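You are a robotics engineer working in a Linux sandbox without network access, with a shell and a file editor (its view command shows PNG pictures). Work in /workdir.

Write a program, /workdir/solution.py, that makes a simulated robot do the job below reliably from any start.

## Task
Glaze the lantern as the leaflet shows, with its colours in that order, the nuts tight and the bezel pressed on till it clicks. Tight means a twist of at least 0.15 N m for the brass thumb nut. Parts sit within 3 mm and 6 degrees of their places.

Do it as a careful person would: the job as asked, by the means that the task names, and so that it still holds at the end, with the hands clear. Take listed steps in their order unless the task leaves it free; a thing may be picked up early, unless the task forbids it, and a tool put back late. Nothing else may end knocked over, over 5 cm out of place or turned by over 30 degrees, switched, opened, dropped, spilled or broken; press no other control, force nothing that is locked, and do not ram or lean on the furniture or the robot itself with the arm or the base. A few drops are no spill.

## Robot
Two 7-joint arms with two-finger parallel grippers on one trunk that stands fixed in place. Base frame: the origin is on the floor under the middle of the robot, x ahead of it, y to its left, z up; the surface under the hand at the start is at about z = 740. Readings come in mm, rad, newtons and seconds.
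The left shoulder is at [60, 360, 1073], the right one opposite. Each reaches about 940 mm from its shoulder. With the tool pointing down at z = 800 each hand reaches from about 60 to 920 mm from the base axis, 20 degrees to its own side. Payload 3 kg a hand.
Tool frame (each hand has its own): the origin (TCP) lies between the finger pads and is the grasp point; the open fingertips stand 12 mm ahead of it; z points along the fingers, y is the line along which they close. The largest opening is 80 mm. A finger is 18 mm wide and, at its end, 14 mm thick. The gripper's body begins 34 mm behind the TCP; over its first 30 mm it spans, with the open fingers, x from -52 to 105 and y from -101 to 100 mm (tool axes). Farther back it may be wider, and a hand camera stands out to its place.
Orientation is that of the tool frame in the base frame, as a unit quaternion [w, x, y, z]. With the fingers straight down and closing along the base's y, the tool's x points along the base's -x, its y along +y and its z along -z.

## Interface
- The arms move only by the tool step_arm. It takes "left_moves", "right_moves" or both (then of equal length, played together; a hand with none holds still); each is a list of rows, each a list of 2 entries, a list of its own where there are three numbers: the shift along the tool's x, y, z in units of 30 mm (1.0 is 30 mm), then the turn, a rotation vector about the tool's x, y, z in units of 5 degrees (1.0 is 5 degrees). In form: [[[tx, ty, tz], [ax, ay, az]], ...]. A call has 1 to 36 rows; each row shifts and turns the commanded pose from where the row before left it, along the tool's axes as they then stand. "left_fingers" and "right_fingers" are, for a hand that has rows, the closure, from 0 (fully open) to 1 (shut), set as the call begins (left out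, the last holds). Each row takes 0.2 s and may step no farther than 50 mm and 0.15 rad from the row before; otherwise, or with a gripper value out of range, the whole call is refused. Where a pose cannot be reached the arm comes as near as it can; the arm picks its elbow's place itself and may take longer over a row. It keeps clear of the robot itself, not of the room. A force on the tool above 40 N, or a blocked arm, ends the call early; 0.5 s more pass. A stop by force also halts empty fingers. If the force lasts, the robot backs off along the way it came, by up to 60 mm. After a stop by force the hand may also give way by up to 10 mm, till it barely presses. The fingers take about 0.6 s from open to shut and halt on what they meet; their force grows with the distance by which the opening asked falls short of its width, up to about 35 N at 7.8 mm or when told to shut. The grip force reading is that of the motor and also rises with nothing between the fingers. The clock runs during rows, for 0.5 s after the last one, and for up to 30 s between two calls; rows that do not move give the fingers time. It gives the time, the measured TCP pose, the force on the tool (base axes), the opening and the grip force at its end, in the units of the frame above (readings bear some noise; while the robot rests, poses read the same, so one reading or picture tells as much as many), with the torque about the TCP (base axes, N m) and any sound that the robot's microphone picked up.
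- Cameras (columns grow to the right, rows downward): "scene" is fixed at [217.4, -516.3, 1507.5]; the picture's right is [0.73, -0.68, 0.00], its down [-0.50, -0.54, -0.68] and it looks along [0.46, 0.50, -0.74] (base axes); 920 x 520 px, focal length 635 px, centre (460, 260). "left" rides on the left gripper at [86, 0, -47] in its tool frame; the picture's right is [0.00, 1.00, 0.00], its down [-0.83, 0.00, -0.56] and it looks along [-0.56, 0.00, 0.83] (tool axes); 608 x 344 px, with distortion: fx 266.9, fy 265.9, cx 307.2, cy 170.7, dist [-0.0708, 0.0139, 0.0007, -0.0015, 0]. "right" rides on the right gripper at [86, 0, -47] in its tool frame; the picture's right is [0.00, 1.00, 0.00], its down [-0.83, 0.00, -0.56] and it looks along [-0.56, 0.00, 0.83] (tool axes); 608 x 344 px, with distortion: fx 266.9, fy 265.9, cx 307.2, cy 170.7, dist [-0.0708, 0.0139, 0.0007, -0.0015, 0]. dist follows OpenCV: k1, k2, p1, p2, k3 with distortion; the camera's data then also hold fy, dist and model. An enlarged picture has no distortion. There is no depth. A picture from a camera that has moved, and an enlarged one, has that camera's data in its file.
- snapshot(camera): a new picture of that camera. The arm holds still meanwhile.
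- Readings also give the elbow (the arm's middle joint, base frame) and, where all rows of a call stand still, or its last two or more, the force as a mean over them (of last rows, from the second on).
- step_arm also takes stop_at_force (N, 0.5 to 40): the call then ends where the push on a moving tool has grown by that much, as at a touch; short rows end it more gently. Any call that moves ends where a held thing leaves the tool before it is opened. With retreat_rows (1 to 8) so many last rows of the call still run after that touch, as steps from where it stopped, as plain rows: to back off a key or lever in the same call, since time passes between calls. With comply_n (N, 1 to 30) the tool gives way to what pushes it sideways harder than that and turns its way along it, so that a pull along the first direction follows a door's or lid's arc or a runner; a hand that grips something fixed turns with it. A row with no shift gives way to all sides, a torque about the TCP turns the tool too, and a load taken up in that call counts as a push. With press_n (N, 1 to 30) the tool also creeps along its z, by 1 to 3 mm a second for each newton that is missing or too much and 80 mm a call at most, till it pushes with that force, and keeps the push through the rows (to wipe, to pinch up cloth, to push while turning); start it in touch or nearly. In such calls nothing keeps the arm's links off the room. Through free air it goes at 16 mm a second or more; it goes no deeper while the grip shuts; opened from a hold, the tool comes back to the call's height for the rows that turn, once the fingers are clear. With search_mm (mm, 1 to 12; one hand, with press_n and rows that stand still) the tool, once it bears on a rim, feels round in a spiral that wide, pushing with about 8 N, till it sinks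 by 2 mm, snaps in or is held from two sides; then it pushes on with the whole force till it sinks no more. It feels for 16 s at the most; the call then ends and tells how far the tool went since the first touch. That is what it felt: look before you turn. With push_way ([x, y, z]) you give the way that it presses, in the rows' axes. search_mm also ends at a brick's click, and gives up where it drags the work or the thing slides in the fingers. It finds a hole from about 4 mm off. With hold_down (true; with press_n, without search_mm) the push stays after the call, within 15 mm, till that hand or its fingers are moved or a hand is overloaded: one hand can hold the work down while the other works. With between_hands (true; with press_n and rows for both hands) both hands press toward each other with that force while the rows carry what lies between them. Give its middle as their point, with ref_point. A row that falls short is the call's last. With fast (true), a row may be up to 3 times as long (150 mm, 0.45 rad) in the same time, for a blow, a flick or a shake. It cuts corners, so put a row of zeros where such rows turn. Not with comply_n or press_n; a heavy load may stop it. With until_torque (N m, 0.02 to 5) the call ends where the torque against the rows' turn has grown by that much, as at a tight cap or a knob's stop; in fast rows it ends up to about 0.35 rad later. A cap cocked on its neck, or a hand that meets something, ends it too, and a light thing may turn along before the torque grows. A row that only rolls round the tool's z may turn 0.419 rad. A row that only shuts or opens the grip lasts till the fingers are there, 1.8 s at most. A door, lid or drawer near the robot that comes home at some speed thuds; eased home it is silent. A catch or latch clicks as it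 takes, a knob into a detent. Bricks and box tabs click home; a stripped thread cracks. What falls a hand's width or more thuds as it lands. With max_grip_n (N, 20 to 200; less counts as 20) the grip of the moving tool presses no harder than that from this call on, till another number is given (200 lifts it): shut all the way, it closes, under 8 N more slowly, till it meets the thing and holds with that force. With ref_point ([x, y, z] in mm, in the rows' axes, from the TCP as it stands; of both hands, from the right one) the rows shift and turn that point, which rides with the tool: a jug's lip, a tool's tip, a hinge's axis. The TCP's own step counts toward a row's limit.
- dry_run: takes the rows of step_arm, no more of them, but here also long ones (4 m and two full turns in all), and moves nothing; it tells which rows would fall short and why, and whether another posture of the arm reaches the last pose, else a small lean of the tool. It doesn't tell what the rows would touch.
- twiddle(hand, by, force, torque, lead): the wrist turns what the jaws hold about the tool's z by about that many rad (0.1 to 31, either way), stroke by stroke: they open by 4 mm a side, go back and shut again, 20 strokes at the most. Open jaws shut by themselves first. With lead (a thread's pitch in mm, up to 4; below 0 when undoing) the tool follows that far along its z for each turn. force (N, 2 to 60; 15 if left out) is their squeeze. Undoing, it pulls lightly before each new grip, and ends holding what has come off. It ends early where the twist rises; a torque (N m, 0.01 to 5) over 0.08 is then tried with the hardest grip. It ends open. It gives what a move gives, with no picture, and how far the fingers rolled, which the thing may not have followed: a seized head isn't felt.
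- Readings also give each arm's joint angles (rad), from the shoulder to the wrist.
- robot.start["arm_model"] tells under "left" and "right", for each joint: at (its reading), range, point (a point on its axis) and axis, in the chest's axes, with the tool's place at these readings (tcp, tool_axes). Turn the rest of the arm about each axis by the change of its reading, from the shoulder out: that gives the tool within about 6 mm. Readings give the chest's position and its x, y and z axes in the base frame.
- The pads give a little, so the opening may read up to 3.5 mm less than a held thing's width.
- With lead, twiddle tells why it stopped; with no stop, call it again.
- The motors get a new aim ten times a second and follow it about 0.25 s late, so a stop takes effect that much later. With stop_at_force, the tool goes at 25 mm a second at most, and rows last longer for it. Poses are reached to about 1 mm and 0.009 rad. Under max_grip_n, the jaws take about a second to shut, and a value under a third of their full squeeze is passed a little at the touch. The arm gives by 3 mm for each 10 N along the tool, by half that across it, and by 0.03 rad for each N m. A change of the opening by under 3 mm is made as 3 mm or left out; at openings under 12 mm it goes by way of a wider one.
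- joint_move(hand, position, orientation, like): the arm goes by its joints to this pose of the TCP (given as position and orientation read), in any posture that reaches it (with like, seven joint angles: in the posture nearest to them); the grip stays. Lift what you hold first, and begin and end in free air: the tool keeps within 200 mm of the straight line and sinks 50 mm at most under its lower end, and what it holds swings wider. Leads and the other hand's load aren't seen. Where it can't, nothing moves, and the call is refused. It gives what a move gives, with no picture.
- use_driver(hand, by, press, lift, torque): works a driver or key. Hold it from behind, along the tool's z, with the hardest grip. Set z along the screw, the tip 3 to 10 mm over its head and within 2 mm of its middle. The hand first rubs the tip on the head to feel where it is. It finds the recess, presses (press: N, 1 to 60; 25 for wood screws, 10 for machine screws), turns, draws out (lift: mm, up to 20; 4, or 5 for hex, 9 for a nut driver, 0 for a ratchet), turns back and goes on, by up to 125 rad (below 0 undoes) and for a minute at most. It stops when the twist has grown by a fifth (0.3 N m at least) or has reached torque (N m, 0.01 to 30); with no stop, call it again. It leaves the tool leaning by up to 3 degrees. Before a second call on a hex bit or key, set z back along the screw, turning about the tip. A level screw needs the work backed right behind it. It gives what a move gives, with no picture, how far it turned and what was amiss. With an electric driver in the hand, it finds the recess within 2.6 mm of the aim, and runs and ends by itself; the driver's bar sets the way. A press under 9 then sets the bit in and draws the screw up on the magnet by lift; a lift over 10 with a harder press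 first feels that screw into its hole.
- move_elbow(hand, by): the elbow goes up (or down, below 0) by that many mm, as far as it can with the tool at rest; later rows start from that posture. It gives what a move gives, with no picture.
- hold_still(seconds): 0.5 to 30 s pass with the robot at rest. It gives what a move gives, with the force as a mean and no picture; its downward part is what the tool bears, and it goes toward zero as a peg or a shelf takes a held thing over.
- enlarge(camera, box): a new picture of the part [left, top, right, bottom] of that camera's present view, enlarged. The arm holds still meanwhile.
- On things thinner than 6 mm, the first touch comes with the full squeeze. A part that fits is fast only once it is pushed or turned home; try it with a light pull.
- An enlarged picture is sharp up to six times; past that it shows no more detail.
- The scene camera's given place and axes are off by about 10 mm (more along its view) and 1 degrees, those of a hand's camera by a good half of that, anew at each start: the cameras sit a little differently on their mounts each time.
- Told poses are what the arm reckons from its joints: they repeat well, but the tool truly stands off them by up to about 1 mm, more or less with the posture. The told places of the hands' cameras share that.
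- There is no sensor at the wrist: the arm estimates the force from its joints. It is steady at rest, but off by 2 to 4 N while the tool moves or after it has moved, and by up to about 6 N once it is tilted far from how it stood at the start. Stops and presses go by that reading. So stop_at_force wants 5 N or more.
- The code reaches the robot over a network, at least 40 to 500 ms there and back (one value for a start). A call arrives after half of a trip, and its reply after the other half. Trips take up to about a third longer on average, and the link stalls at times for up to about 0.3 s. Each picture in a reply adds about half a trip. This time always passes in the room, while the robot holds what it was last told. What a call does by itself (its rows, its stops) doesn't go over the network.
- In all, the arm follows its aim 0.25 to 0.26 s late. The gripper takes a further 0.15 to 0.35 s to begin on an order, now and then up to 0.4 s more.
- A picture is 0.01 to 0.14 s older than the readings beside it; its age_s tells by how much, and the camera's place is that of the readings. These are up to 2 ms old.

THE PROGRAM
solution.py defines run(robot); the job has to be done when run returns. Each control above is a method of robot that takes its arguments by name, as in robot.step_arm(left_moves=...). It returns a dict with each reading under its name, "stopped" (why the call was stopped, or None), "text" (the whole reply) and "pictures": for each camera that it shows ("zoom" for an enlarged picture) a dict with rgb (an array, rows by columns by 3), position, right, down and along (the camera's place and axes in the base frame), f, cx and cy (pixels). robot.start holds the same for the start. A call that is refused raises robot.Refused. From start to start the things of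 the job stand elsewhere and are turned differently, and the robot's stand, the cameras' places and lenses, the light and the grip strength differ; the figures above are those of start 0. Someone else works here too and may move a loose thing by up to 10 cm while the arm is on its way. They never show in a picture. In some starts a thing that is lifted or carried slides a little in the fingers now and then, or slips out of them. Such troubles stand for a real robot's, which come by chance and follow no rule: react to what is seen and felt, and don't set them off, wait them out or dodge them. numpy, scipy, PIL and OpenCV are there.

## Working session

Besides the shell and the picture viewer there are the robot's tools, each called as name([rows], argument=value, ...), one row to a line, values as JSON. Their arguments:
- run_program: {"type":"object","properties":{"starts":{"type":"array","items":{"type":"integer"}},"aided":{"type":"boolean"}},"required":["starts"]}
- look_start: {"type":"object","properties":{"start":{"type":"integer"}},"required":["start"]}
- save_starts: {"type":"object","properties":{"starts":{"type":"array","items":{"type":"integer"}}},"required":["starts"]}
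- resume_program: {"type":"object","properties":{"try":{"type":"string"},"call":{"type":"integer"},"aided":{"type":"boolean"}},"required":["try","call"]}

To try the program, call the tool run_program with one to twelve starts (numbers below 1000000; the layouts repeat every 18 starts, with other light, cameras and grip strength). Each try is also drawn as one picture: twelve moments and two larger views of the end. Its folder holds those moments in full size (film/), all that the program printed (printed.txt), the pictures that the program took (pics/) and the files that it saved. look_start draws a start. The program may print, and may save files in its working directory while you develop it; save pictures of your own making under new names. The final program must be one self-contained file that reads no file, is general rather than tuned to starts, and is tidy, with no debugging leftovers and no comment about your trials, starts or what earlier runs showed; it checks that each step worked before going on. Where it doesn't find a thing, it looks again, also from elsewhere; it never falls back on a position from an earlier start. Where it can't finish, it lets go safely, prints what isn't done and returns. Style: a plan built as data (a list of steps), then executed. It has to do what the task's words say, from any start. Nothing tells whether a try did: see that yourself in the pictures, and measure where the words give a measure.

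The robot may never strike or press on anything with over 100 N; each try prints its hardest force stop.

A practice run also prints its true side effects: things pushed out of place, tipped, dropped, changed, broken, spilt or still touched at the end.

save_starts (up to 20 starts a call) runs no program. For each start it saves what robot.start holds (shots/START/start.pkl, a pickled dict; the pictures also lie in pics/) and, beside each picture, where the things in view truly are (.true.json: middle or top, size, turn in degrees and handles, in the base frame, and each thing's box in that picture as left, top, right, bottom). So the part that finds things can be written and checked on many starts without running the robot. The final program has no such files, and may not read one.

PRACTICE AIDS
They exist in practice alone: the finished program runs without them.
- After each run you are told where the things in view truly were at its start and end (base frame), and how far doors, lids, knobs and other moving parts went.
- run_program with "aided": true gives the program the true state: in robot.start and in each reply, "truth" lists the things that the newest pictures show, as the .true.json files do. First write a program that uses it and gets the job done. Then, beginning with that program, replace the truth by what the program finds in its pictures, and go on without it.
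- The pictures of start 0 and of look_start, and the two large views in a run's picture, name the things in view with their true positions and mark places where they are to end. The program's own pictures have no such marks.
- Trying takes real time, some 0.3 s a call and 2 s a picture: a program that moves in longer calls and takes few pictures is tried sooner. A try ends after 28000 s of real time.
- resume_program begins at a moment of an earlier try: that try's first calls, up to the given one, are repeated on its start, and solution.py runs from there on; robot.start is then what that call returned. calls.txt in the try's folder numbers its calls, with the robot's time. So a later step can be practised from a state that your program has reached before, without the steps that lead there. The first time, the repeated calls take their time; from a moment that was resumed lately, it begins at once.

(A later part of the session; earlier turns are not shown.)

```bash
cd /workdir; cat dev/s0_head.py dev/s1_geom.py dev/s2_kit.py
```

```text
"""Glazes the lantern: candle, chimney, six panes, six friezes, roof, three nuts, roundel and bezel.

The hand cameras find the parts by fitting models to edges. For each step of PLAN a grasp is chosen that fits both
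at the part and at its seat; the part is measured over its seat by both cameras, lowered by feel, and checked there.
A part that has been moved or has fallen is looked for again and taken up as it lies.
"""
import itertools
from dataclasses import dataclass, field, replace
from functools import partial

import cv2
import numpy as np
from scipy.linalg import block_diag
from scipy.ndimage import map_coordinates
from scipy.spatial import ConvexHull
from scipy.spatial.transform import Rotation


class Trouble(Exception):
    """A step could not be done."""


# ---------------------------------------------------------------- geometry
# A pose is a 4 x 4 matrix. Lengths are in mm, angles in degrees.

def pose(place=(0, 0, 0), turn=(0, 0, 0)):
    result = np.eye(4)
    result[:3, :3] = Rotation.from_rotvec(turn, degrees=True).as_matrix()
    result[:3, 3] = place
    return result


def spin(angle):
    return pose(turn=(0, 0, angle))


def shifted(frame, by):
    return pose(by) @ frame


def raised(frame, by):
    return shifted(frame, (0, 0, by))


def inverse(frame):
    return np.linalg.inv(frame)


def carry(frame, points):
    return np.asarray(points) @ frame[:3, :3].T + frame[:3, 3]


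def turn_of(frame):
    return Rotation.from_matrix(frame[:3, :3]).as_rotvec(degrees=True)


def heading(frame):
    """The turn about the vertical, read from the y axis."""
    return np.degrees(np.arctan2(-frame[0, 1], frame[1, 1]))


def slant(frame):
    """The angle between the z axis and the vertical."""
    return np.degrees(np.arccos(np.clip(frame[2, 2], -1, 1)))


def tool_tilt(tool):
    """The angle between the fingers and straight down."""
    return 180 - slant(tool)


def wrap(angle, period=360):
    return (angle + period / 2) % period - period / 2


def distance(a, b):
    return np.linalg.norm(a[:3, 3] - b[:3, 3])


def angle_between(a, b):
    return np.linalg.norm(turn_of(inverse(a) @ b))


def attitude(yaw, tilt=0, place=(0, 0, 0)):
    """A tool pose with the fingers down, then tilted toward the direction yaw."""
    return pose(place, (0, 0, yaw)) @ pose(turn=(0, 180 - tilt, 0))


def polar(radius, angle, z=0):
    return np.array([radius * np.cos(np.radians(angle)), radius * np.sin(np.radians(angle)), z])


def ring(radius, z, corners=36, first=0):
    return np.array([polar(radius, first + 360 * i / corners, z) for i in range(corners)])


def lathe(*profile, corners=36, first=0):
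    return np.vstack([ring(radius, z, corners, first) for radius, z in profile])


def block(xs, ys, zs):
    return np.array(list(itertools.product(xs, ys, zs)), float)


class Solid:
    """A convex body."""

    def __init__(self, corners):
        self.corners = corners
        self.planes = np.unique(ConvexHull(corners).equations.round(5), axis=0)

    def contains(self, point):
        return np.all(self.planes @ np.r_[point, 1] < 0)

    def crossing(self, origins, directions, margin=0):
        """How far rays run till they enter and leave the body; a ray that misses it enters at infinity."""
        speed = directions @ self.planes[:, :3].T
        speed = np.where(np.abs(speed) < 1e-9, 1e-9, speed)
        run = (margin - origins @ self.planes[:, :3].T - self.planes[:, 3]) / speed
        enter, leave = np.where(speed < 0, run, -np.inf).max(-1), np.where(speed > 0, run, np.inf).min(-1)
        return np.where(enter < leave, enter, np.inf), leave


# ---------------------------------------------------------------- the kit
# Each thing has its origin in the middle of its underside, z up.

POST_RING, FACE_RING = 70.0, 60.6
FLOOR, CUP_RIM, POST_TOP, STUD_TIP = 14.0, 23.0, 116.0, 126.5
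PANE_TOP, ROOF_TOP = FLOOR + 70, POST_TOP + 3
NUT_PERCH, NUT_GRIP = 6, 6.5
STUDS, PLAIN_POSTS = (30, 150, 270), (90, 210, 330)

# A tint is a mix of red, green and blue in which a thing stands out from what lies behind it.
BRASS, RED, GREEN, BLUE = (.8, 0, -1.3), (1, -1, 0), (-.5, 1, -.5), (-.3, -.7, 1)
MINT, GLASS, WHITE, DARK = (-1.5, 1.5, 0), (-3, 3, 0), (-.2, 0, 1), (0, -1, 0)


@dataclass
class Hold:
    """One way to hold a thing so wide.

    The fingertips reach down to tip, or at least to highest, and then feel their way deeper by sink. They open by
    play on each side to take the thing and by release to let it go, at most drop over its seat. It may sway in them
    by some degrees, or swing as it slides. Yaws, shifts and tilts tell how the hand may stand to it.
    """
    width: float
    tip: float
    highest: float
    yaws: tuple = (0,)
    shifts: tuple = (0,)
    drop: float = 6
    play: float = 9
    release: float = 8
    sway: float = 3
    swings: tuple = (0,)
    sink: float = 0
    tilts: range = range(-45, 50, 5)

    def fits(self, gap):
        return max(.8, self.width - 4) < gap < self.width + 2


@dataclass(eq=False)
class Kind:
    """Shape, look and holds of a thing.

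    Rims are edges within its outline, each with a tint of its own. Rests are the ways in which it may be found: so
    high over the board and so far tilted. Ends are the details that tell its top from its underside.
    """
    name: str
    bodies: list
    tint: tuple = DARK
    holds: list = ()
    rims: list = ()
    symmetry: int = 0
    rests: tuple = ((0, 0),)
    ends: object = None

    def __post_init__(self):
        self.solids = [Solid(corners) for corners in self.bodies]

    def middle(self):
        return (self.bodies[0].min(0) + self.bodies[0].max(0)) / 2

    def resting(self, place, yaw=0, tilt=0):
        """The pose with the middle over the place, upright (tilt 0), on its side (90) or upside down (180)."""
        turned = spin(yaw) @ pose(turn=(0, tilt, 0))
        x, y, _ = carry(turned, self.middle())
        return shifted(turned, np.subtract(place, (x, y, carry(turned, np.vstack(self.bodies))[:, 2].min())))


@dataclass(eq=False)
class Thing:
    """Home is the place on the board where the thing first stood."""
    kind: Kind
    pose: np.ndarray
    fitted: bool = False
    home: np.ndarray = None

    def corners(self):
        return carry(self.pose, np.vstack(self.kind.bodies))

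    def middle(self):
        return carry(self.pose, self.kind.middle())

    def tilt(self):
        return 90 * round(slant(self.pose) / 90)

    def astray(self):
        """Whether it may help to take the thing up in another way than by its usual holds."""
        return self.kind in PLATES or not self.kind.symmetry and np.linalg.norm(self.pose[:3, 3] - self.home) > 5

    def flipped(self):
        """The pose with top and underside changed over."""
        return self.pose @ pose(2 * self.kind.middle(), (180, 0, 0))

    def ways_up(self):
        """The poses that look like this one, but for turns about the z axis."""
        return [self.pose, self.flipped()] if self.kind in PANES else [self.pose]

    def contains(self, point):
        return any(solid.contains(carry(inverse(self.pose), point)) for solid in self.kind.solids)


def hexagon(*profile):
    return lathe(*profile, corners=6, first=30)


def plate(name, height, tint, came=0):
    """A pane or a frieze. The dark lead came on the lower edge of a frieze shows as a notch."""
    holds = [Hold(3, height - 19, height - 11, (90,), (0, -6, 6, -12, 12, -18, 18), 30, sway=5, swings=(0, 9, -9)),
             Hold(60, height - 12, height - 7, drop=height - 2, play=6, sway=5, swings=(0, 9, -9))]
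    feet = [block((-1.5, 1.5), (22.4 * way, 30 * way), (0, came + 1)) for way in (-1, 1) if came]
    return Kind(name, [block((-1.5, 1.5), (-30, 30), (came, height)), *feet], tint, holds, symmetry=180)


def posts():
    for angle in STUDS + PLAIN_POSTS:
        foot = polar(POST_RING, angle)
        yield lathe((4.5, FLOOR), (4.5, POST_TOP), corners=12) + foot
        for side in (120, -120):
            groove = np.vstack([block((0, 10.4), (-3.4, 3.4), (FLOOR,)), block((0, 10.4), (-4.25, 4.25), (POST_TOP,))])
            yield carry(pose(foot, (0, 0, angle + side)), groove)


def stud(angle):
    return lathe((3, POST_TOP), (3, STUD_TIP - 1), (2.1, STUD_TIP), corners=12) + polar(POST_RING, angle)


TOPPLES = ((0, 0), (0, 90))
STUD_SET = Kind("studs", [stud(angle) for angle in STUDS], BRASS)
HOLE_SET = Kind("holes", [], rims=[(ring(3.5, 3, 12) + polar(POST_RING, angle), DARK) for angle in STUDS])
FLAME = Kind("flame", [lathe((1.5, 77), (3.8, 80), (.8, 90), corners=12)], BRASS)
THREAD = Kind("thread", [], rims=[(ring(3.2, 0), DARK)])
BORES = Kind("bores", [], rims=[(ring(18.3, 19.3), DARK), (ring(25.7, 0), DARK)])

FRAME = Kind("frame", [hexagon((89.3, 0), (89.3, 7)), hexagon((84, 0), (84, FLOOR)), *posts(), *STUD_SET.bodies],
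             BRASS, symmetry=120)
CANDLE = Kind("candle", [lathe((18, 0), (18, 74), (16.5, 75.5))], WHITE, [Hold(36, 60, 64)], rests=TOPPLES, ends=FLAME)
CHIMNEY = Kind("chimney", [lathe((25.5, 0), (25.5, 94.5))], GLASS, [Hold(51, 75, 83)], [(ring(25.5, 94.5), GLASS)],
               rests=TOPPLES)
ORANGE_PANE, GREEN_PANE = plate("orange pane", 70, RED), plate("green pane", 70, GREEN)
BLUE_PANE, FRIEZE = plate("blue pane", 70, BLUE), plate("frieze", 30, WHITE, 4)
ROOF = Kind("roof", [hexagon((87.4, 0), (87.4, 3)), hexagon((56, 3), (31, 21)), lathe((25.5, 20), (25.5, 38))], MINT,
            [Hold(51, 25, 30, tuple(range(0, 120, 15)), drop=2)], HOLE_SET.rims, symmetry=120)
NUT = Kind("nut", [lathe((10.8, 0), (11.3, .5), (11.3, 13.8), (9.3, 16))], BRASS,
           [Hold(22, 2, 5, play=6, release=5.5, sway=.6, tilts=range(0, 30, 5))], rests=TOPPLES, ends=THREAD)
ROUNDEL = Kind("roundel", [lathe((22.5, 0), (22.5, 4.3))], RED, [Hold(45, -3, 5, drop=14, sink=3)],
               rests=((18, 0), (0, 0)))
BEZEL = Kind("bezel", [lathe((29.6, 0), (29.6, 19.3))], BRASS, [Hold(59, 5, 10, drop=0, play=8)], rests=TOPPLES,
             ends=BORES)
PANES = ORANGE_PANE, GREEN_PANE, BLUE_PANE
PLATES = *PANES, FRIEZE
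PARTS = {ROOF: 1, ORANGE_PANE: 2, GREEN_PANE: 2, BLUE_PANE: 2, CANDLE: 1, FRIEZE: 6, BEZEL: 1, ROUNDEL: 1, NUT: 3,
         CHIMNEY: 1}

# What the parts stand in or on.
HOLDER = Kind("holder", [block((-10, 10), (22 * way, 41 * way), (0, 14)) for way in (-1, 1)])
CORK = Kind("cork", [lathe((14, -18), (14, 0), corners=12)])
STANDS = dict.fromkeys(PLATES, HOLDER) | {ROUNDEL: CORK}

# The table, the board, and the room behind it where the leaflet leans, in the axes of the frame as it first stands.
SURROUNDINGS = Kind("surroundings", [
    block((-900, 900), (-900, 900), (-300, -20)), block((-196, 130), (-346, 346), (-20, 0)),
    np.vstack([block((126, 400), (-240, 240), (0,)), block((245, 400), (-240, 240), (255,))])])

# The gripper, as far as it shows in pictures.
FINGER = Kind("finger", [
    block((-9, 9), (0, 14.5), (-5, 12.3)),
    np.vstack([block((-9, 9), (0, 14.5), (-5,)), block((-11, 11), (0, 26), (-22, -36))])])
HAND = Kind("hand", [
    np.vstack([block((-19, 19), (-101, 101), (-34,)), block((-32, 32), (-101, 101), (-110,))]),
    block((-52, -30), (-16, 16), (-81, -45)), block((19, 112), (-12, 12), (-83, -49))])
SHUT_PADS = Kind("pads", [], rims=[(block((9,), (-9.4, 9.4), (-6, 9.6)), DARK)])
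```

```bash
cd /workdir; cat dev/s4_arm.py dev/s5_grasp.py
```

```text
# ---------------------------------------------------------------- the arms

FINGERTIP = 12.3
EASY_STRETCH, FULL_STRETCH = 692, 713
SWIVEL = .55
ROW_SHIFT, ROW_TURN, ROWS_A_CALL = 45, 8, 36


def skin(xs, ys, zs, step=5):
    """Points on the faces of a box."""
    axes = [np.linspace(low, high, int(np.ceil(abs(high - low) / step)) + 1) for low, high in (xs, ys, zs)]
    points = block(*axes)
    return points[np.any([np.isin(points[:, i], ends) for i, ends in enumerate((xs, ys, zs))], axis=0)]


def hand_body():
    body = skin((-19, 19), (-101, 101), (-110, -34))
    body[:, 0] *= 1 + (-34 - body[:, 2]) / 110
    return np.vstack([body[body[:, 2] > -110], skin((-52, -30), (-16, 16), (-81, -45)),
                      skin((76, 112), (-12, 12), (-83, -49)), lathe((44, -110), (44, -140), (50, -170), corners=48)])


def finger_skin():
    points = skin((-9, 9), (0, 14.5), (-34, FINGERTIP), 4)
    points[:, 1] *= np.interp(points[:, 2], (-22, -5), (1.7, 1))
    return points


HAND_BODY, FINGER_SKIN = hand_body(), finger_skin()


def hand_points(gap):
    one = FINGER_SKIN + (0, gap / 2, 0)
    return np.vstack([HAND_BODY, one, one * (1, -1, 1)])


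def arm_points(gap):
    """The hand and the room that the wrist may take up behind it, which matters where the hand is steeply tilted."""
    return np.vstack([hand_points(gap), lathe((100, -160), (143, -207), corners=60)])


def arc(start, centre, now, last, row):
    """Poses on the clockwise arc from the start round an upright axis, from the pose now to the last angle."""
    axis, first = pose((*centre, 0)), wrap(heading(start) - heading(now))
    angles = np.linspace(first, last, int(abs(last - first) / row) + 2)[1:]
    return [axis @ spin(-angle) @ inverse(axis) @ start for angle in angles]


def pivot(*tools):
    """Where an upright axis stands that lies midway between the fingers at both tool poses."""
    return np.linalg.solve([tool[:2, 1] for tool in tools], [tool[:2, 1] @ tool[:2, 3] for tool in tools])


class Arm:
    def __init__(self, robot, side):
        self.robot, self.side = robot, side
        self.outward = 1 if side == "left" else -1
        self.shoulder = np.add(robot.start["arm_model"][side]["point"][0], robot.start["chest position"])
        self.read(robot.start)
        self.aim = self.pose
        self.lens = robot.start["pictures"][side]
        self.eye, self.mount = inverse(self.pose) @ camera_pose(self.lens), Offset()

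    def read(self, reply):
        w, x, y, z = reply[self.side + "_orientation"]
        self.pose = pose(reply[self.side + "_position"], Rotation.from_quat([x, y, z, w]).as_rotvec(degrees=True))
        self.gap = reply[self.side + "_finger_gap"]
        self.reply = reply

    def fingers(self):
        return [Thing(FINGER, self.pose @ spin(side) @ pose((0, self.gap / 2, 0))) for side in (0, 180)]

    def look(self, points=None, margin=12):
        """A picture of all that the camera sees, or a closer one of the points."""
        size = np.array(self.lens["rgb"].shape[1::-1])
        low, high = np.zeros(2), size
        if points is not None:
            local = carry(inverse(self.pose @ self.eye @ self.mount.pose), points)
            flat = np.clip(local[:, :2] / np.maximum(local[:, 2:], 15), -1.3, 1.3)
            flat *= 1 + self.lens["dist"][0] * (flat ** 2).sum(1, keepdims=True)
            pixels = flat * self.lens["f"] + (self.lens["cx"], self.lens["cy"])
            half = size / 2 * np.clip(max((np.ptp(pixels, axis=0) + 2 * margin) / size), 1 / 5, 1)
            middle = np.clip((pixels.min(0) + pixels.max(0)) / 2, half, size - half)
            low, high = middle - half, middle + half
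        reply = self.robot.enlarge(camera=self.side, box=np.rint([*low, *high]).astype(int).tolist())
        return View(reply["pictures"]["zoom"], self.mount, self.fingers())

    def viewpoint(self, target, yaw, tilt, away):
        """The tool pose at which the camera looks at the target from so far away."""
        tool = attitude(yaw, tilt)
        return shifted(tool, target - carry(tool @ self.eye, (0, 0, away)))

    def bearing(self, place):
        x, y, _ = place - self.shoulder
        return np.degrees(np.arctan2(y, x))

    def stretch(self, tool):
        """How far the wrist is from the shoulder at this tool pose."""
        x, y, z = (tool[:3, 3] - self.shoulder) @ tool[:3, :3]
        return np.hypot(np.hypot(x, y) - 88, z - 207)

    def easy_yaw(self, tool):
        return self.bearing(tool[:3, 3]) - 45 * self.outward

    def twist(self, tool):
        """How far the last joint is from the middle of its range at this tool pose."""
        return wrap(heading(tool) - self.easy_yaw(tool))

    def strain(self, tool):
        """What a pose costs the arm; infinite where it is out of reach."""
        stretch, twist = self.stretch(tool), abs(self.twist(tool))
        if stretch > FULL_STRETCH or twist > 150:
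            return np.inf
        return .5 * max(0, stretch - EASY_STRETCH) + .015 * twist + .1 * max(0, twist - 120)

    def within_reach(self, tool, stretch=FULL_STRETCH):
        while self.stretch(tool) > stretch:
            tool = shifted(tool, polar(-3, self.bearing(tool[:3, 3])))
        return tool

    def line(self, start, end, step=ROW_SHIFT):
        """Poses along a straight line, with the wrist turning the way round that its last joint allows."""
        yaw0, yaw1 = (self.easy_yaw(tool) + self.twist(tool) for tool in (start, end))
        first = spin(-yaw0) @ pose(turn=turn_of(start))
        lean = turn_of(inverse(first) @ spin(-yaw1) @ end)
        rows = np.ceil(max(1e-6, distance(start, end) / step, (np.linalg.norm(lean) + abs(yaw1 - yaw0)) / ROW_TURN))
        return [pose((1 - t) * start[:3, 3] + t * end[:3, 3], (0, 0, (1 - t) * yaw0 + t * yaw1))
                @ first @ pose(turn=t * lean) for t in np.arange(1, rows + 1) / rows]

    def route(self, start, end, height):
        """Up to the given height, across and down again."""
        over_start, over_end = (raised(tool, max(0, height - tool[2, 3])) for tool in (start, end))
        across = [self.within_reach(tool) for tool in self.line(over_start, over_end, ROW_SHIFT - 8)]
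        way = [start]
        for tool in [over_start] + across + [end]:
            if not np.allclose(tool, way[-1]):
                way += self.line(way[-1], tool)
        return way[1:]

    def rows(self, way):
        steps = [inverse(a) @ b for a, b in zip([self.aim] + way, way)]
        return {self.side + "_moves": [[(step[:3, 3] / 30).tolist(), (turn_of(step) / 5).tolist()] for step in steps]}

    def could_follow(self, way):
        stride = len(way) // ROWS_A_CALL + 1
        return "every row is in reach" in self.robot.dry_run(**self.rows(way[::-stride][::-1]))["text"]

    def follow(self, way, gap=None, **guards):
        """Runs along the poses and tells whether the hand got to the last one."""
        if gap is not None:
            guards[self.side + "_fingers"] = float(np.clip(1 - gap / 80, 0, 1))
        for first in range(0, len(way), ROWS_A_CALL):
            part = way[first:first + ROWS_A_CALL]
            self.read(self.robot.step_arm(**self.rows(part), **guards))
            self.aim = self.pose if self.reply["stopped"] else part[-1]
            if self.reply["stopped"] or max(distance(self.pose, part[-1]), angle_between(self.pose, part[-1])) > 6:
                return False
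        return True

    def move(self, tool, step=ROW_SHIFT):
        """Moves the hand through free air; tells whether it got there."""
        arrived = self.follow(self.line(self.aim, tool, step))
        self.settle()
        return arrived

    def feel(self, tool, step, force):
        """Moves the hand till it touches something; tells whether the way was free."""
        return self.follow(self.line(self.aim, tool, step), stop_at_force=force)

    def settle(self):
        """Rows count from the last aim, which a stop leaves unknown; in free air the reading tells where it is."""
        off = inverse(self.aim) @ self.pose
        share = np.clip(distance(self.aim, self.pose) / 1.5, .3, 1)
        self.aim = self.aim @ pose(share * off[:3, 3], share * turn_of(off))

    def lift_elbow(self):
        """Left to itself the elbow sinks, till a joint comes to its end."""
        if abs(self.reply[self.side + "_joint angles"][2]) > SWIVEL:
            self.read(self.robot.move_elbow(hand=self.side, by=150))

    def open_to(self, gap):
        for _ in range(3):
            self.follow([self.aim], gap)
            if self.gap > gap - 2.5:
                return

    def shut_on(self, width):
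        """Shuts the fingers, and gives them more time while they have not come to the width."""
        for _ in range(3):
            self.follow([self.aim], 0)
            if self.gap < width + 1:
                return

    def holds_fast(self):
        """Tries what the fingers hold with a light pull."""
        before = self.pose
        self.follow(self.line(self.aim, raised(before, 4), 3))
        return (self.pose - before)[2, 3] < 2

    def heard_click(self):
        return any(line.startswith("heard") and ("snap" in line or "click" in line)
                   for line in self.reply["text"].splitlines())

# ---------------------------------------------------------------- choosing a grasp

ROOM = 1.8
STROKE_STEP, LONGEST_STROKE = 5, 150
STEEPEST, LEAST_BITE = 60, 8


class Obstacles:
    def __init__(self, things):
        self.solids = [Solid(carry(thing.pose, corners)) for thing in things for corners in thing.kind.bodies]
        self.low = np.array([solid.corners.min(0) for solid in self.solids]) - ROOM
        self.high = np.array([solid.corners.max(0) for solid in self.solids]) + ROOM
        self.low[:, 2] = -np.inf

    def lift(self, points):
        """How far the points must rise to be clear of everything, and to stay so on their way up."""
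        need = 0.0
        for i in np.flatnonzero(np.all((self.low < points.max(0)) & (self.high > points.min(0)), axis=1)):
            near = points[points[:, 2] < self.high[i, 2] - need]
            near = near[np.all((near > self.low[i]) & (near < self.high[i]), axis=1)]
            enter, leave = self.solids[i].crossing(near, np.array([0, 0, 1]), ROOM)
            need = leave[enter < np.inf].max(initial=need)
        return need


def grasp_pose(hold, yaw, tilt, shift):
    """The tool in the axes of the thing. A tilted hand holds with the lower corner of its pads."""
    on_pad = (float(np.clip(tilt / 6, -5, 5)), 0, FINGERTIP)
    return attitude(yaw, tilt, polar(shift, yaw, hold.tip)) @ inverse(pose(on_pad))


@dataclass
class Stance:
    """One of the equal turns of a thing, with what it costs the hand to hold it so."""
    cost: float = np.inf
    turn: float = 0
    lift: float = 0
    stroke: float = 0


@dataclass
class Transfer:
    """How one thing gets from where it is to its seat, or to a goal on the board."""
    cost: float
    arm: Arm
    thing: Thing
    hold: Hold
    grasp: np.ndarray
    picking: Stance
    placing: Stance = None
    goal: np.ndarray = None

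    def pick_pose(self):
        return self.thing.pose @ spin(self.picking.turn) @ self.grasp

    def place_pose(self, seat):
        if self.goal is not None:
            return self.goal @ self.grasp
        return raised(seat @ spin(self.placing.turn) @ self.grasp, self.placing.lift)


def best_stance(arm, grasp, place, symmetry, rise, hand, obstacles, allowed):
    """The cheapest way to hold a thing at the place, if the hand may stay higher by the allowed lift."""
    best = Stance()
    tools = {turn: place @ spin(turn) @ grasp for turn in range(0, 360, symmetry or 15)}
    strains = {turn: max(arm.strain(tool), arm.strain(raised(tool, rise))) for turn, tool in tools.items()}
    for turn in sorted(tools, key=strains.get):
        if strains[turn] >= best.cost:
            break
        lift = obstacles.lift(carry(tools[turn], hand))
        if lift <= allowed and strains[turn] + 2 * lift < best.cost:
            best = Stance(strains[turn] + 2 * lift, turn, lift)
    return best


def best_stroke(arm, grasp, place, hand, obstacles):
    """The stance from which the hand can turn the thing at the place farthest clockwise."""
    best, strains = Stance(), []
    for turn in range(-180, 360, STROKE_STEP):
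        tool = place @ spin(turn) @ grasp
        strain = max(arm.strain(tool), arm.strain(raised(tool, 20)))
        free = strain < np.inf and obstacles.lift(carry(tool, hand)) == 0
        strains = strains + [strain] if free else []
        for count in range(7, min(len(strains), LONGEST_STROKE // STROKE_STEP + 1) + 1):
            stroke = STROKE_STEP * (count - 1)
            cost = max(strains[-count:]) + 2000 / stroke
            if cost < best.cost:
                best = Stance(cost, turn, 0, stroke)
    return best


def best_transfer(arms, things, seat, entry, scene):
    """The easiest way to bring one of the things to the seat, or None."""
    kind, best = things[0].kind, None
    around = {thing: Obstacles([other for other in scene if other is not thing]) for thing in things}
    lantern = Obstacles([other for other in scene if other not in things])
    ways = [(.25 * abs(tilt) + .2 * abs(shift), hold, yaw, tilt, shift)
            for hold in kind.holds for yaw in hold.yaws for tilt in hold.tilts for shift in hold.shifts]
    for (cost, hold, *way), arm in itertools.product(sorted(ways, key=lambda way: way[0]), arms):
        if best and cost >= best.cost:
            break
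        wide, narrow = hand_points(hold.width + 2 * hold.play), hand_points(hold.width + hold.release)
        low_grasp = grasp_pose(hold, *way)

        def placing_with(grasp):
            if kind is NUT:
                return best_stroke(arm, low_grasp, raised(seat, NUT_GRIP - hold.tip), narrow, lantern)
            return best_stance(arm, grasp, seat, kind.symmetry, entry + 20, narrow, lantern, hold.drop)

        if kind is not NUT and placing_with(raised(low_grasp, hold.highest - hold.tip)).cost == np.inf:
            continue
        placings = {}
        for thing in things:
            picking = best_stance(arm, low_grasp, thing.pose, kind.symmetry, 100, wide, around[thing],
                                  hold.highest - hold.tip)
            if picking.cost == np.inf:
                continue
            grasp = raised(low_grasp, picking.lift)
            if picking.lift not in placings:
                placings[picking.lift] = placing_with(grasp)
            placing = placings[picking.lift]
            if cost + picking.cost + placing.cost < (best.cost if best else np.inf):
                best = Transfer(cost + picking.cost + placing.cost, arm, thing, hold, grasp, picking, placing)
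    return best


def round_grasps(thing):
    """Grasps across the axis of a round thing or, if it is short and on its side, by its ends."""
    across, middle, lying = thing.kind.holds[0], thing.kind.middle(), thing.tilt() == 90
    height = across.tip + 7 if thing.tilt() < 180 else 2 * middle[2] - across.tip - 7
    grips = [(across, (0, 0, height), turn, side) for turn in range(0, 360, 360 if lying else 30) for side in (0, 180)]
    if lying and 2 * middle[2] < across.width:
        grips += [(replace(across, width=2 * middle[2]), middle, 0, side) for side in (90, 270)]
    leans = [(0, tilt) for tilt in range(-STEEPEST, STEEPEST + 1, 10)] + [(-12, 0), (12, 0), (-12, 10), (12, 10)]
    for (hold, point, turn, side), (askew, tilt) in itertools.product(grips, leans):
        start = thing.pose @ spin(turn)
        tool = attitude(heading(start) + side + askew, tilt, carry(start, point)) @ pose((0, 0, -5))
        yield abs(askew), hold, turn, tool


def edge_grasps(thing):
    """Grasps by two opposite edges of a plate, near a third one, with a corner of the pads reaching across it."""
    _, width, height = np.ptp(np.vstack(thing.kind.bodies), axis=0)
    for end, turn, tilt, inset in itertools.product(range(0, 360, 90), (0, 180), range(-90, 91, 5), (-4, 2, 8, 20)):
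        across, along = (height, width) if end % 180 else (width, height)
        hold, way = replace(thing.kind.holds[1], width=across, play=min(6, (79 - across) / 2), sink=3), np.sign(tilt)
        start = thing.pose @ spin(turn) @ pose((0, 0, height / 2), (end, 0, 0))
        yield 0, hold, turn, start @ attitude(0, tilt, (5 * way, 0, along / 2 - inset)) @ pose((9 * way, 0, -FINGERTIP))


def bite(thing, tool):
    """How many square mm of a plate's edge lie on a finger's pad."""
    _, width, height = np.ptp(np.vstack(thing.kind.bodies), axis=0)
    grasp, levels = inverse(tool) @ thing.pose, (-1, 0, 1)
    lengthwise = abs(grasp[1, 2]) > .7
    edge = block(levels, np.arange(width) - width / 2, (0,)) if lengthwise else block(levels, (0,), np.arange(height))
    x, _, z = carry(grasp, edge).T
    return np.sum((np.abs(x) < 9) & (np.abs(z) < FINGERTIP))


def any_grasps(arm, thing, obstacles):
    """Ways to take a thing however it lies. Where the fingers would meet something, they stay a little higher."""
    for cost, hold, turn, tool in (edge_grasps if thing.kind in PLATES else round_grasps)(thing):
        if tool_tilt(tool) > STEEPEST + 1:
            continue
        cost += max(arm.strain(tool), arm.strain(raised(tool, 100))) + .25 * tool_tilt(tool)
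        lift = obstacles.lift(carry(tool, arm_points(hold.width + 2 * hold.play))) if cost < np.inf else np.inf
        if lift > 4.5 + hold.sink:
            continue
        if thing.kind in PLATES:
            area = bite(thing, raised(tool, lift - .8 * hold.sink))
            cost += 400 / area if area >= LEAST_BITE else np.inf
        else:
            cost += 2 * lift
        if cost < np.inf:
            grasp = inverse(thing.pose @ spin(turn)) @ raised(tool, lift)
            yield Transfer(cost, arm, thing, hold, grasp, Stance(cost, turn, lift))


def ways_in(arms, thing, obstacles, seat, entry):
    """Transfers that bring a plate from however it lies straight to its seat; the easiest first."""
    ways = []
    for arm in arms:
        for way in any_grasps(arm, thing, obstacles):
            if tool_tilt(way.grasp) < 81 and abs(way.grasp[2, 1]) < .1:
                hand, tool = arm_points(way.hold.width + way.hold.release), way.pick_pose()
                sunk = way.grasp @ inverse(tool) @ raised(tool, -ROOM)
                placing = best_stance(arm, sunk, seat, 180, entry + 20, hand, obstacles, way.hold.drop)
                ways += [replace(way, cost=way.cost + placing.cost, placing=placing)] if placing.cost < np.inf else []
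    return iter(sorted(ways, key=lambda each: each.cost))


def ways_to(arms, thing, goals, obstacles):
    """Transfers that set a thing down at one of the goals, each a cost and a pose; the easiest first."""
    ways = []
    for arm in arms:
        for way, (cost, goal) in itertools.product(any_grasps(arm, thing, obstacles), goals):
            tool = goal @ way.grasp
            if tool_tilt(tool) < STEEPEST + 1 and abs(tool[2, 1]) < .1:
                cost += way.cost + max(arm.strain(tool), arm.strain(raised(tool, 100))) + .25 * tool_tilt(tool)
                ways += [replace(way, cost=cost, goal=goal)] if cost < np.inf else []
    for way in sorted(ways, key=lambda each: each.cost):
        hand = carry(way.goal @ way.grasp, arm_points(way.hold.width + way.hold.release))
        lift = obstacles.lift(np.vstack([hand, carry(raised(way.goal, 2), thing.kind.bodies[0])]))
        if lift < 4 + way.hold.sink:
            yield replace(way, goal=raised(way.goal, lift))


def ways_home(arms, thing, obstacles):
    """Transfers that set a round thing down at its home, a quarter turn nearer to upright.

    The thing may be let go while it still leans, as long as it is well short of tipping back.
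    """
    tilt = max(thing.tilt() - 90, 0)
    width, _, height = np.ptp(thing.kind.bodies[0], axis=0)
    tipping = np.degrees(np.arctan2(height, width) if tilt else np.arctan2(width, height))
    leans = range(0, int(.6 * tipping), 10) if thing.tilt() else [0]
    goals = [(.3 * lean, thing.kind.resting(thing.home, yaw, tilt + lean))
             for lean in leans for yaw in range(0, 360, 30)]
    return ways_to(arms, thing, goals, obstacles)


def ways_aside(arms, thing, obstacles, spots, ways_on):
    """Transfers that lay a toppled thing at one of the spots in such a way that there is a way on from there."""
    goals = []
    for spot, yaw in itertools.product(spots, range(0, 360, 60)):
        laid = replace(thing, pose=thing.kind.resting(spot, yaw, 90))
        onward = obstacles.lift(laid.corners() + (0, 0, 2)) == 0 and next(ways_on(arms, laid, obstacles), None)
        if onward:
            goals += [(onward.cost, laid.pose @ spin(turn)) for turn in range(0, 360, thing.kind.symmetry or 360)]
    return ways_to(arms, thing, goals, obstacles)
```

```bash
cd /workdir; cat dev/trace.py dev/x5.py dev/lg.sh; cat dev/f3.py
```

```text
# ======== development tracing
import sys, time, pickle, os, traceback
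T0 = time.time(); LOG = None; JOB = None; NPIC = [0]; CALLS = [0]; TRUTH = [[]]; LASTT = [0]
def say(*a): print(f'{LASTT[0]:4.0f}', *a, file=LOG, flush=True)
def six(T): return np.r_[T[:3, 3], turn_of(T)]
def fmt(v, n=1): return '[' + ' '.join(f'{x:.{n}f}' for x in np.ravel(v)) + ']'
class Spy:
    def __init__(s, r): s.r = r; s.start = r.start; s.Refused = r.Refused
    def __getattr__(s, name):
        def call(**kw):
            r = getattr(s.r, name)(**kw); CALLS[0] += 1; LASTT[0] = r.get('t', LASTT[0]); LASTTEXT[0] = r['text']
            if name == 'enlarge': TRUTH[0] = r.get('truth') or []
            h = [l for l in r['text'].split('\n') if l.startswith('heard')]
            if h: say('   HEARD', h)
            return r
        return call
def wrapm(cls, name):
    def deco(f):
        old = getattr(cls, name); setattr(cls, name, lambda s, *a, **k: f(old, s, *a, **k))
    return deco
@wrapm(Arm, 'follow')
def _(old, s, way, gap=None, **g):
    ok = old(s, way, gap, **g); r = s.reply; s.torque = np.array(r[s.side + '_wrist_torque']); e = six(inverse(way[-1]) @ s.pose)
    tag = 'F' if 'stop_at_force' in g else 'T' if 'until_torque' in g else 'g' if gap is not None and len(way) == 1 else 'm'
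    say(f'   .{tag}', s.side[0], len(way), 'ok' if ok else 'NO', fmt(s.pose[:3, 3]), f'y{heading(s.pose):.0f}', 'e', fmt(s.pose[:3, 3] - way[-1][:3, 3]), f'{np.linalg.norm(e[3:]):.1f}', 'F', fmt(r[s.side + '_wrist_force'], 0), f'Tz {s.torque[2]:.2f} Tt {-s.torque @ s.pose[:3, 2]:.2f} gap {s.gap}', 'j', fmt(r[s.side + '_joint angles'][:3]), (r['stopped'] or '')[:90].replace('stopped in ', ''))
    return ok
@wrapm(Arm, 'look')
def _(old, s, *a, **k):
    real = s.robot.enlarge; got = {}
    class Once:
        def enlarge(_, **kw): got.update(real(**kw)); return got
    keep, s.robot = s.robot, Once(); v = old(s, *a, **k); s.robot = keep
    NPIC[0] += 1; v.n = NPIC[0]; pic = dict(got['pictures']['zoom']); rgb = pic.pop('rgb')
    cv2.imwrite(f'v{v.n:03d}.png', rgb[:, :, ::-1])
    pic.update(side=s.side, tool=s.pose, gap=s.gap, mount=s.mount.pose, truth=TRUTH[0], scene=dump_scene(JOB), other=(JOB.other(s).pose, JOB.other(s).gap))
    pickle.dump(pic, open(f'v{v.n:03d}.pkl', 'wb')); return v
def dump_scene(j): return [(t.kind.name, t.pose.copy(), t.fitted, t.home) for t in j.scene]
NAMES = {'candle': 'battery candle', 'chimney': 'glass chimney', 'frieze': 'leaded frieze', 'roof': 'lantern roof', 'roundel': 'red glass roundel'}
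def vs_truth(t, truth=None):
    n = NAMES.get(t.kind.name, t.kind.name.replace(' ', ' lantern ')); c = [x for x in truth or TRUTH[0] if x['name'] == n]
    if not c: return ''
    mid = carry(t.pose, [0, 0, {'candle': 45, 'chimney': 47.3, 'frieze': 15, 'roof': 19, 'roundel': 2.1}.get(t.kind.name, t.kind.middle()[2])])
    x = min(c, key=lambda x: np.linalg.norm(x['centre'] - mid)); return 'true-est ' + fmt(x['centre'] - mid) + (f" tilt {x['tilt']}" if x.get('tilt') else '')
_support = support
def support(views, thing, scene, *a):
    s = _support(views, thing, scene, *a)
    TRIES.append(s)
    if hasattr(views[0], 'n') and not QUIET[0]: say('   sup', thing.kind.name, [v.n for v in views], f'{s:.2f}')
    return s
QUIET = [0]
_recognise = recognise
def recognise(views, *a):
    QUIET[0] = 1; found = _recognise(views, *a); QUIET[0] = 0
    say(' found', found and found[0].kind.name, f'wall {time.time() - T0:.0f}', *[fmt(t.pose[:2, 3] - JOB.frame.pose[:2, 3], 0) + f'{wrap(heading(t.pose), t.kind.symmetry or 1):.0f}/{sorted(contrast(v, t, JOB.scene) for v in views)[-2]:.2f}/{_support(views, t, JOB.scene):.2f}' for t in found]); return found
@wrapm(Job, 'calibrate')
def _(old, s):
    old(s); say('CAL', fmt(six(s.frame.pose), 2), 'L', fmt(six(s.left.mount.pose), 2), 'R', fmt(six(s.right.mount.pose), 2))
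def tl(t): return np.degrees(np.arctan2(-t[2, 0], -t[2, 2]))
@wrapm(Job, 'choose')
def _(old, s, step, later):
    b = old(s, step, later)
    if b.goal is not None: say(f'== {len(PLAN) - len(later) - 1} turn {step.kind.name} {b.arm.side} cost {b.cost:.0f} w{b.hold.width:.0f} tilt {b.thing.tilt()} -> {slant(b.goal):.0f} hand y{heading(b.pick_pose()):.0f} t{tl(b.pick_pose()):.0f} -> y{heading(b.goal @ b.grasp):.0f} t{tl(b.goal @ b.grasp):.0f} to', fmt((b.goal - s.frame.pose)[:2, 3], 0), f'call {CALLS[0]}'); return b
    say(f'== {len(PLAN) - len(later) - 1} {step.kind.name} {heading(step.seat):.0f} {b.arm.side} cost {b.cost:.0f} w{b.hold.width} tilt {tl(b.grasp):.0f} drop {b.placing.lift:.1f} stroke {b.placing.stroke} from', fmt((b.thing.pose - s.frame.pose)[:2, 3], 0), f'call {CALLS[0]} wall {time.time() - T0:.0f}'); return b
_sw = sweep
def sweep(views, kind, site, reach, scene):
    r = _sw(views, kind, site, reach, scene); say(' sweep', [v.n for v in views], len(r), r and fmt(r[0].middle() - JOB.frame.pose[:3, 3], 0)); return r
_fl = find_lie
def find_lie(views, thing, scene):
    QUIET[0] = 1; TRIES.clear(); ok = _fl(views, thing, scene); QUIET[0] = 0
    say(' LIE', thing.kind.name, ok, f'slant {slant(thing.pose):.0f} at', fmt(thing.middle() - JOB.frame.pose[:3, 3]), fmt(TRIES, 2), vs_truth(thing)); return ok
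@wrapm(Job, 'rescue')
def _(old, s, things, step):
    t0 = time.time(); things = list(things); w = old(s, things, step)
    if things: say(' RESCUE', f'{time.time() - t0:.0f}s', w and w.thing.kind in PLATES and f'bite {bite(w.thing, raised(w.pick_pose(), -2.4))} lift {w.picking.lift:.1f} pick y{heading(w.pick_pose()):.0f} t{tl(w.pick_pose()):.0f} -> y{heading(w.place_pose(s.seat(step))):.0f} t{tl(w.place_pose(s.seat(step))):.0f}')
    return w
@wrapm(Arm, 'could_follow')
def _(old, s, way):
    ok = old(s, way); say('   dry', s.side[0], ok, '' if ok else LASTTEXT[0][:200].replace('\n', ' ')); return ok
_fp = find_posture
def find_posture(views, thing, scene):
    QUIET[0] = 1; TRIES.clear(); _fp(views, thing, scene); QUIET[0] = 0; others = [o for o in scene if o is not thing]
    ev = [agreement(views, Thing(thing.kind.ends, w), others + [Thing(thing.kind, w)], 1) for w in (thing.pose, thing.flipped())] if thing.kind.ends else []
    say(' POSTURE', thing.kind.name, [v.n for v in views], 'tilt', thing.tilt(), f'yaw {heading(thing.pose):.0f} at', fmt(thing.middle() - JOB.frame.pose[:3, 3]), fmt(TRIES, 2), 'ends', fmt(ev, 0), vs_truth(thing))
TRIES = []; LASTTEXT = ['']
@wrapm(Job, 'pick')
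def _(old, s, b):
    before = b.thing.pose
    try: old(s, b)
    finally: say(' pick d', fmt(six(inverse(before) @ b.thing.pose)), vs_truth(b.thing))
@wrapm(Job, 'inspect')
def _(old, s, arm, thing, base, *rest):
    a, b = thing.pose, base.pose; r = old(s, arm, thing, base, *rest)
    say(' hover' if s.held is not None else ' check', f'v{NPIC[0]} sup {r:.2f} d', fmt(six(inverse(a) @ thing.pose)), 'base d', fmt(six(inverse(b) @ base.pose)[[0, 1, 2, 5]]), 'at', fmt(np.r_[base.pose[:3, 3], heading(base.pose)]), vs_truth(thing)); return r
@wrapm(Arm, 'lift_elbow')
def _(old, s):
    a, p = s.reply, s.pose; old(s)
    if s.reply is not a: say('   elbow', s.side[0], fmt(a[s.side + '_joint angles']), fmt(s.reply[s.side + '_joint angles']), fmt(s.pose[:3, 3] - p[:3, 3]))
@wrapm(Job, 'confirm')
def _(old, s, b, step):
    ok = old(s, b, step)
    if not b.thing.fitted: say(' CONFIRM FAIL', ok)
    return ok
@wrapm(Job, 'find_again')
def _(old, s, thing): say(' LOST' if sys.exc_info()[1] else ' LOOK', sys.exc_info()[1] or ''); old(s, thing)
@wrapm(Job, 'do')
def _(old, s, step, later):
    pickle.dump(dict(call=CALLS[0], npic=NPIC[0], done=len(PLAN) - len(later) - 1, scene=dump_scene(s), level=s.level, arms=[dict(aim=a.aim, mount=a.mount.pose, eye=a.eye, shoulder=a.shoulder, lens={k: v for k, v in a.lens.items() if k != 'rgb'}) for a in s.arms]), open(f'state{len(PLAN) - len(later) - 1:02d}.pkl', 'wb'))
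    if len(PLAN) - len(later) - 1 >= STOP: raise Trouble('dev stop')
    old(s, step, later)
@wrapm(Job, '__init__')
def _(old, s, robot):
    global JOB; JOB = s; old(s, robot)
@wrapm(Job, 'survey')
def _(old, s):
    if not STATE: return old(s)
    K = {k.name: k for k in globals().values() if isinstance(k, Kind)}
    s.scene = [Thing(K[n], *rest) for n, *rest in STATE['scene']]; s.frame, s.board = s.scene[:2]; s.level = STATE['level']
    for a, d in zip(s.arms, STATE['arms']): a.aim, a.mount.pose, a.eye, a.shoulder = d['aim'], d['mount'], d['eye'], d['shoulder']
def EXTRA(robot): pass
_run = run; FULL = list(PLAN)
def run(robot):
    global LOG; LOG = open('log.txt', 'w'); EXTRA(robot); PLAN[:] = [s for s in FULL if s.kind.name.split()[-1] not in SKIP]
    if STATE:
        robot.start = dict(robot.start); CALLS[0] = STATE['call']; NPIC[0] = STATE['npic']
        if 'left_position' not in robot.start: robot.start = robot.hold_still(seconds=.5); CALLS[0] += 1
        robot.start['arm_model'] = {s: dict(point=[[60, y, 0]]) for s, y in (('left', 360), ('right', -360))}; robot.start['chest position'] = [0, 0, 1073]
        robot.start['pictures'] = {s: dict(d['lens'], rgb=np.zeros((344, 608, 3))) for s, d in zip(('left', 'right'), STATE['arms'])}
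        old = Job.do; Job.do = lambda s, step, later: old(s, step, later) if len(PLAN) - len(later) - 1 >= STATE['done'] else None
    try: _run(Spy(robot))
    except Exception: say(traceback.format_exc()); raise
    say('END', f'wall {time.time() - T0:.0f}')
# exercise: let some plates fall on purpose, and recover them
def EXTRA(robot):
    global RNG, DROPS; RNG = np.random.default_rng(int(robot.start['pictures']['left']['rgb'].sum()) % 100000)
    DROPS = [FULL[i] for i in list(2 + RNG.permutation(6)[:3]) + list(8 + RNG.permutation(6)[:2])]
_insert = Job.insert
def insert(s, b, step):
    if not any(step is d for d in DROPS): return _insert(s, b, step)
    DROPS[:] = [d for d in DROPS if d is not step]
    arm = b.arm; end = raised(s.seat(step) @ spin(b.placing.turn) @ inverse(s.held), step.entry + 14)
    way = s.way_to(arm, arm.aim, end, b.thing); k = RNG.choice([1, 2, 2, 3, 3, 4, 4])
    arm.follow(way[:k]); arm.follow(way[k:k + 3], b.hold.width + 6); say(' DROP', b.thing.kind.name, k)
    raise Lost('dropped on purpose')
Job.insert = insert
#!/bin/bash
# lg.sh RUN START FROMSTEP [TOSTEP] [all]: log lines of these steps
f=/workdir/runs/$1_start$2/log.txt
awk -v a=$3 -v b=${4:-$3} '/ == /{n=$3} n!=""&&n>=a&&n<=b' $f | { if [ -z "$5" ]; then grep -v -E '^ *[0-9]+ +(\.[mg] . [0-9]+ ok|sup)'; else cat; fi; } | sed -e "s# j \[[^]]*\]##" -e 's/(.* hand): the force on the tool changed.*//' -e 's/  */ /g' | cut -c1-170
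exec(open('/workdir/dev/fell.py').read())
from functools import partial
class Rob: start = pickle.load(open('/workdir/shots/0/start.pkl', 'rb'))
arms = [Arm(Rob, s) for s in ('left', 'right')]
D = {**pickle.load(open('/tmp/fell0.pkl', 'rb')), **pickle.load(open('/tmp/fell1.pkl', 'rb'))}
def scene_for(i):
    c = CASES[i]; p, sc = D[i]; scene = [Thing(KINDS[n], *r) for n, *r in sc]; F = scene[0].pose; t = Thing(c['kind'], p)
    n0 = len(load(c['run'], c['first']).scene); scene = scene[:n0]
    last = {ORANGE_PANE: 5, GREEN_PANE: 6, BLUE_PANE: 7, FRIEZE: 13}[t.kind]
    for s in PLAN[:last]:
        loose = [x for x in scene if x.kind is s.kind and not x.fitted]
        if loose: scene.remove(loose[0])
        scene.append(Thing(s.kind, F @ s.seat, True))
    scene = [x for x in scene if x.fitted or x.kind is not t.kind]
    return t, scene, F @ PLAN[last].seat, PLAN[last].entry
def tl(t): return np.degrees(np.arctan2(-t[2, 0], -t[2, 2]))
def show(w, seat):
    pk = w.pick_pose(); end = w.goal @ w.grasp if w.goal is not None else seat @ spin(w.placing.turn) @ w.grasp
    return f'{w.arm.side[0]} c{w.cost:.0f} w{w.hold.width:.0f} bite {bite(w.thing, raised(pk, -ROOM))} lift {w.picking.lift:.1f} pick y{heading(pk):.0f} t{tl(pk):.0f} -> y{heading(end):.0f} t{tl(end):.0f} ' + (f'drop {w.placing.lift:.0f}' if w.placing else 'to ' + fmt(w.goal[:3, 3] - seat[:3, 3], 0))
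if __name__ == '__main__':
  for i, c in enumerate(CASES):
    if i % 2 != int(sys.argv[1]) or len(sys.argv) > 2 and str(i) not in sys.argv[2:]: continue
    t, scene, seat, entry = scene_for(i); t0 = time.time()
    b = slant(t.pose) < 45 and best_transfer(arms, [t], seat, entry, scene + [t])
    if b: continue
    obst = Obstacles(scene); on = partial(ways_in, seat=seat, entry=entry)
    ws = [w for p in t.ways_up() for w in on(arms, replace(t, pose=p), obst)]
    if not ws:
        n = sum(1 for a in arms for _ in any_grasps(a, t, obst))
        ws = list(itertools.islice(ways_aside(arms, t, obst, carry(scene[1].pose, block((-50, -10, 30), (-290, -220, -150, 150, 220, 290), (0,))), on), 5)) if n else []
    print(i, t.kind.name, c['tilt'], 'L', c['s'] % 18, len(ws), ws and show(min(ws, key=lambda w: w.cost), seat), f'{time.time() - t0:.1f}s', flush=True)
```

```bash
cd /workdir; for s in 272 275; do echo == $s; grep -n " NO " runs/027_start$s/log.txt | grep -v "^\S* *[0-9]* *\.F" | cut -c1-230; done; echo; grep -n " NO " runs/025_start234/log.txt | grep -v "\.F\|\.T" | cut -c1-230
```

```text
== 272
310: 530    .g l 1 NO [796.5 137.9 772.7] y-90 e [0.2 0.3 2.0] 0.5 F [-0 -0 1] Tz -0.23 Tt -0.23 gap 74.5 j [0.2 1.1 0.2] row 1 (left hand): the force on the tool passed its limit at 40 N (the readings
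338: 604    .g l 1 NO [798.5 138.6 772.9] y-90 e [0.3 0.2 2.2] 0.3 F [-1 -0 2] Tz -0.17 Tt -0.17 gap 73.3 j [0.2 1.1 0.1] row 1 (left hand): the force on the tool passed its limit at 40 N (the readings
392: 751    .g l 1 NO [799.1 139.4 772.6] y-90 e [0.4 0.2 1.9] 0.2 F [0 0 3] Tz -0.07 Tt -0.07 gap 68.6 j [0.3 1.1 0.0] row 1 (left hand): the force on the tool passed its limit at 40 N (the readings
== 275
425: 817    .g l 1 NO [781.3 90.1 772.7] y-1 e [0.1 -0.1 1.2] 0.2 F [0 -1 2] Tz 0.04 Tt 0.04 gap 64.0 j [0.4 1.1 -0.1] row 1 (left hand): the force on the tool passed its limit at 40 N (the readings

278: 426    .m r 1 NO [743.4 -44.2 944.2] y30 e [-1.0 -0.9 6.5] 0.9 F [-0 0 1] Tz 0.07 Tt 0.05 gap 2.6 j [0.4 1.2 -0.0] 
291: 447    .g r 1 NO [670.7 -406.5 781.3] y90 e [0.7 0.2 0.9] 0.2 F [-2 0 2] Tz 0.14 Tt 0.11 gap 3.0 j [-0.4 0.7 0.3] row 1 (right hand): the force on the tool passed its limit at 40 N (the reading
```

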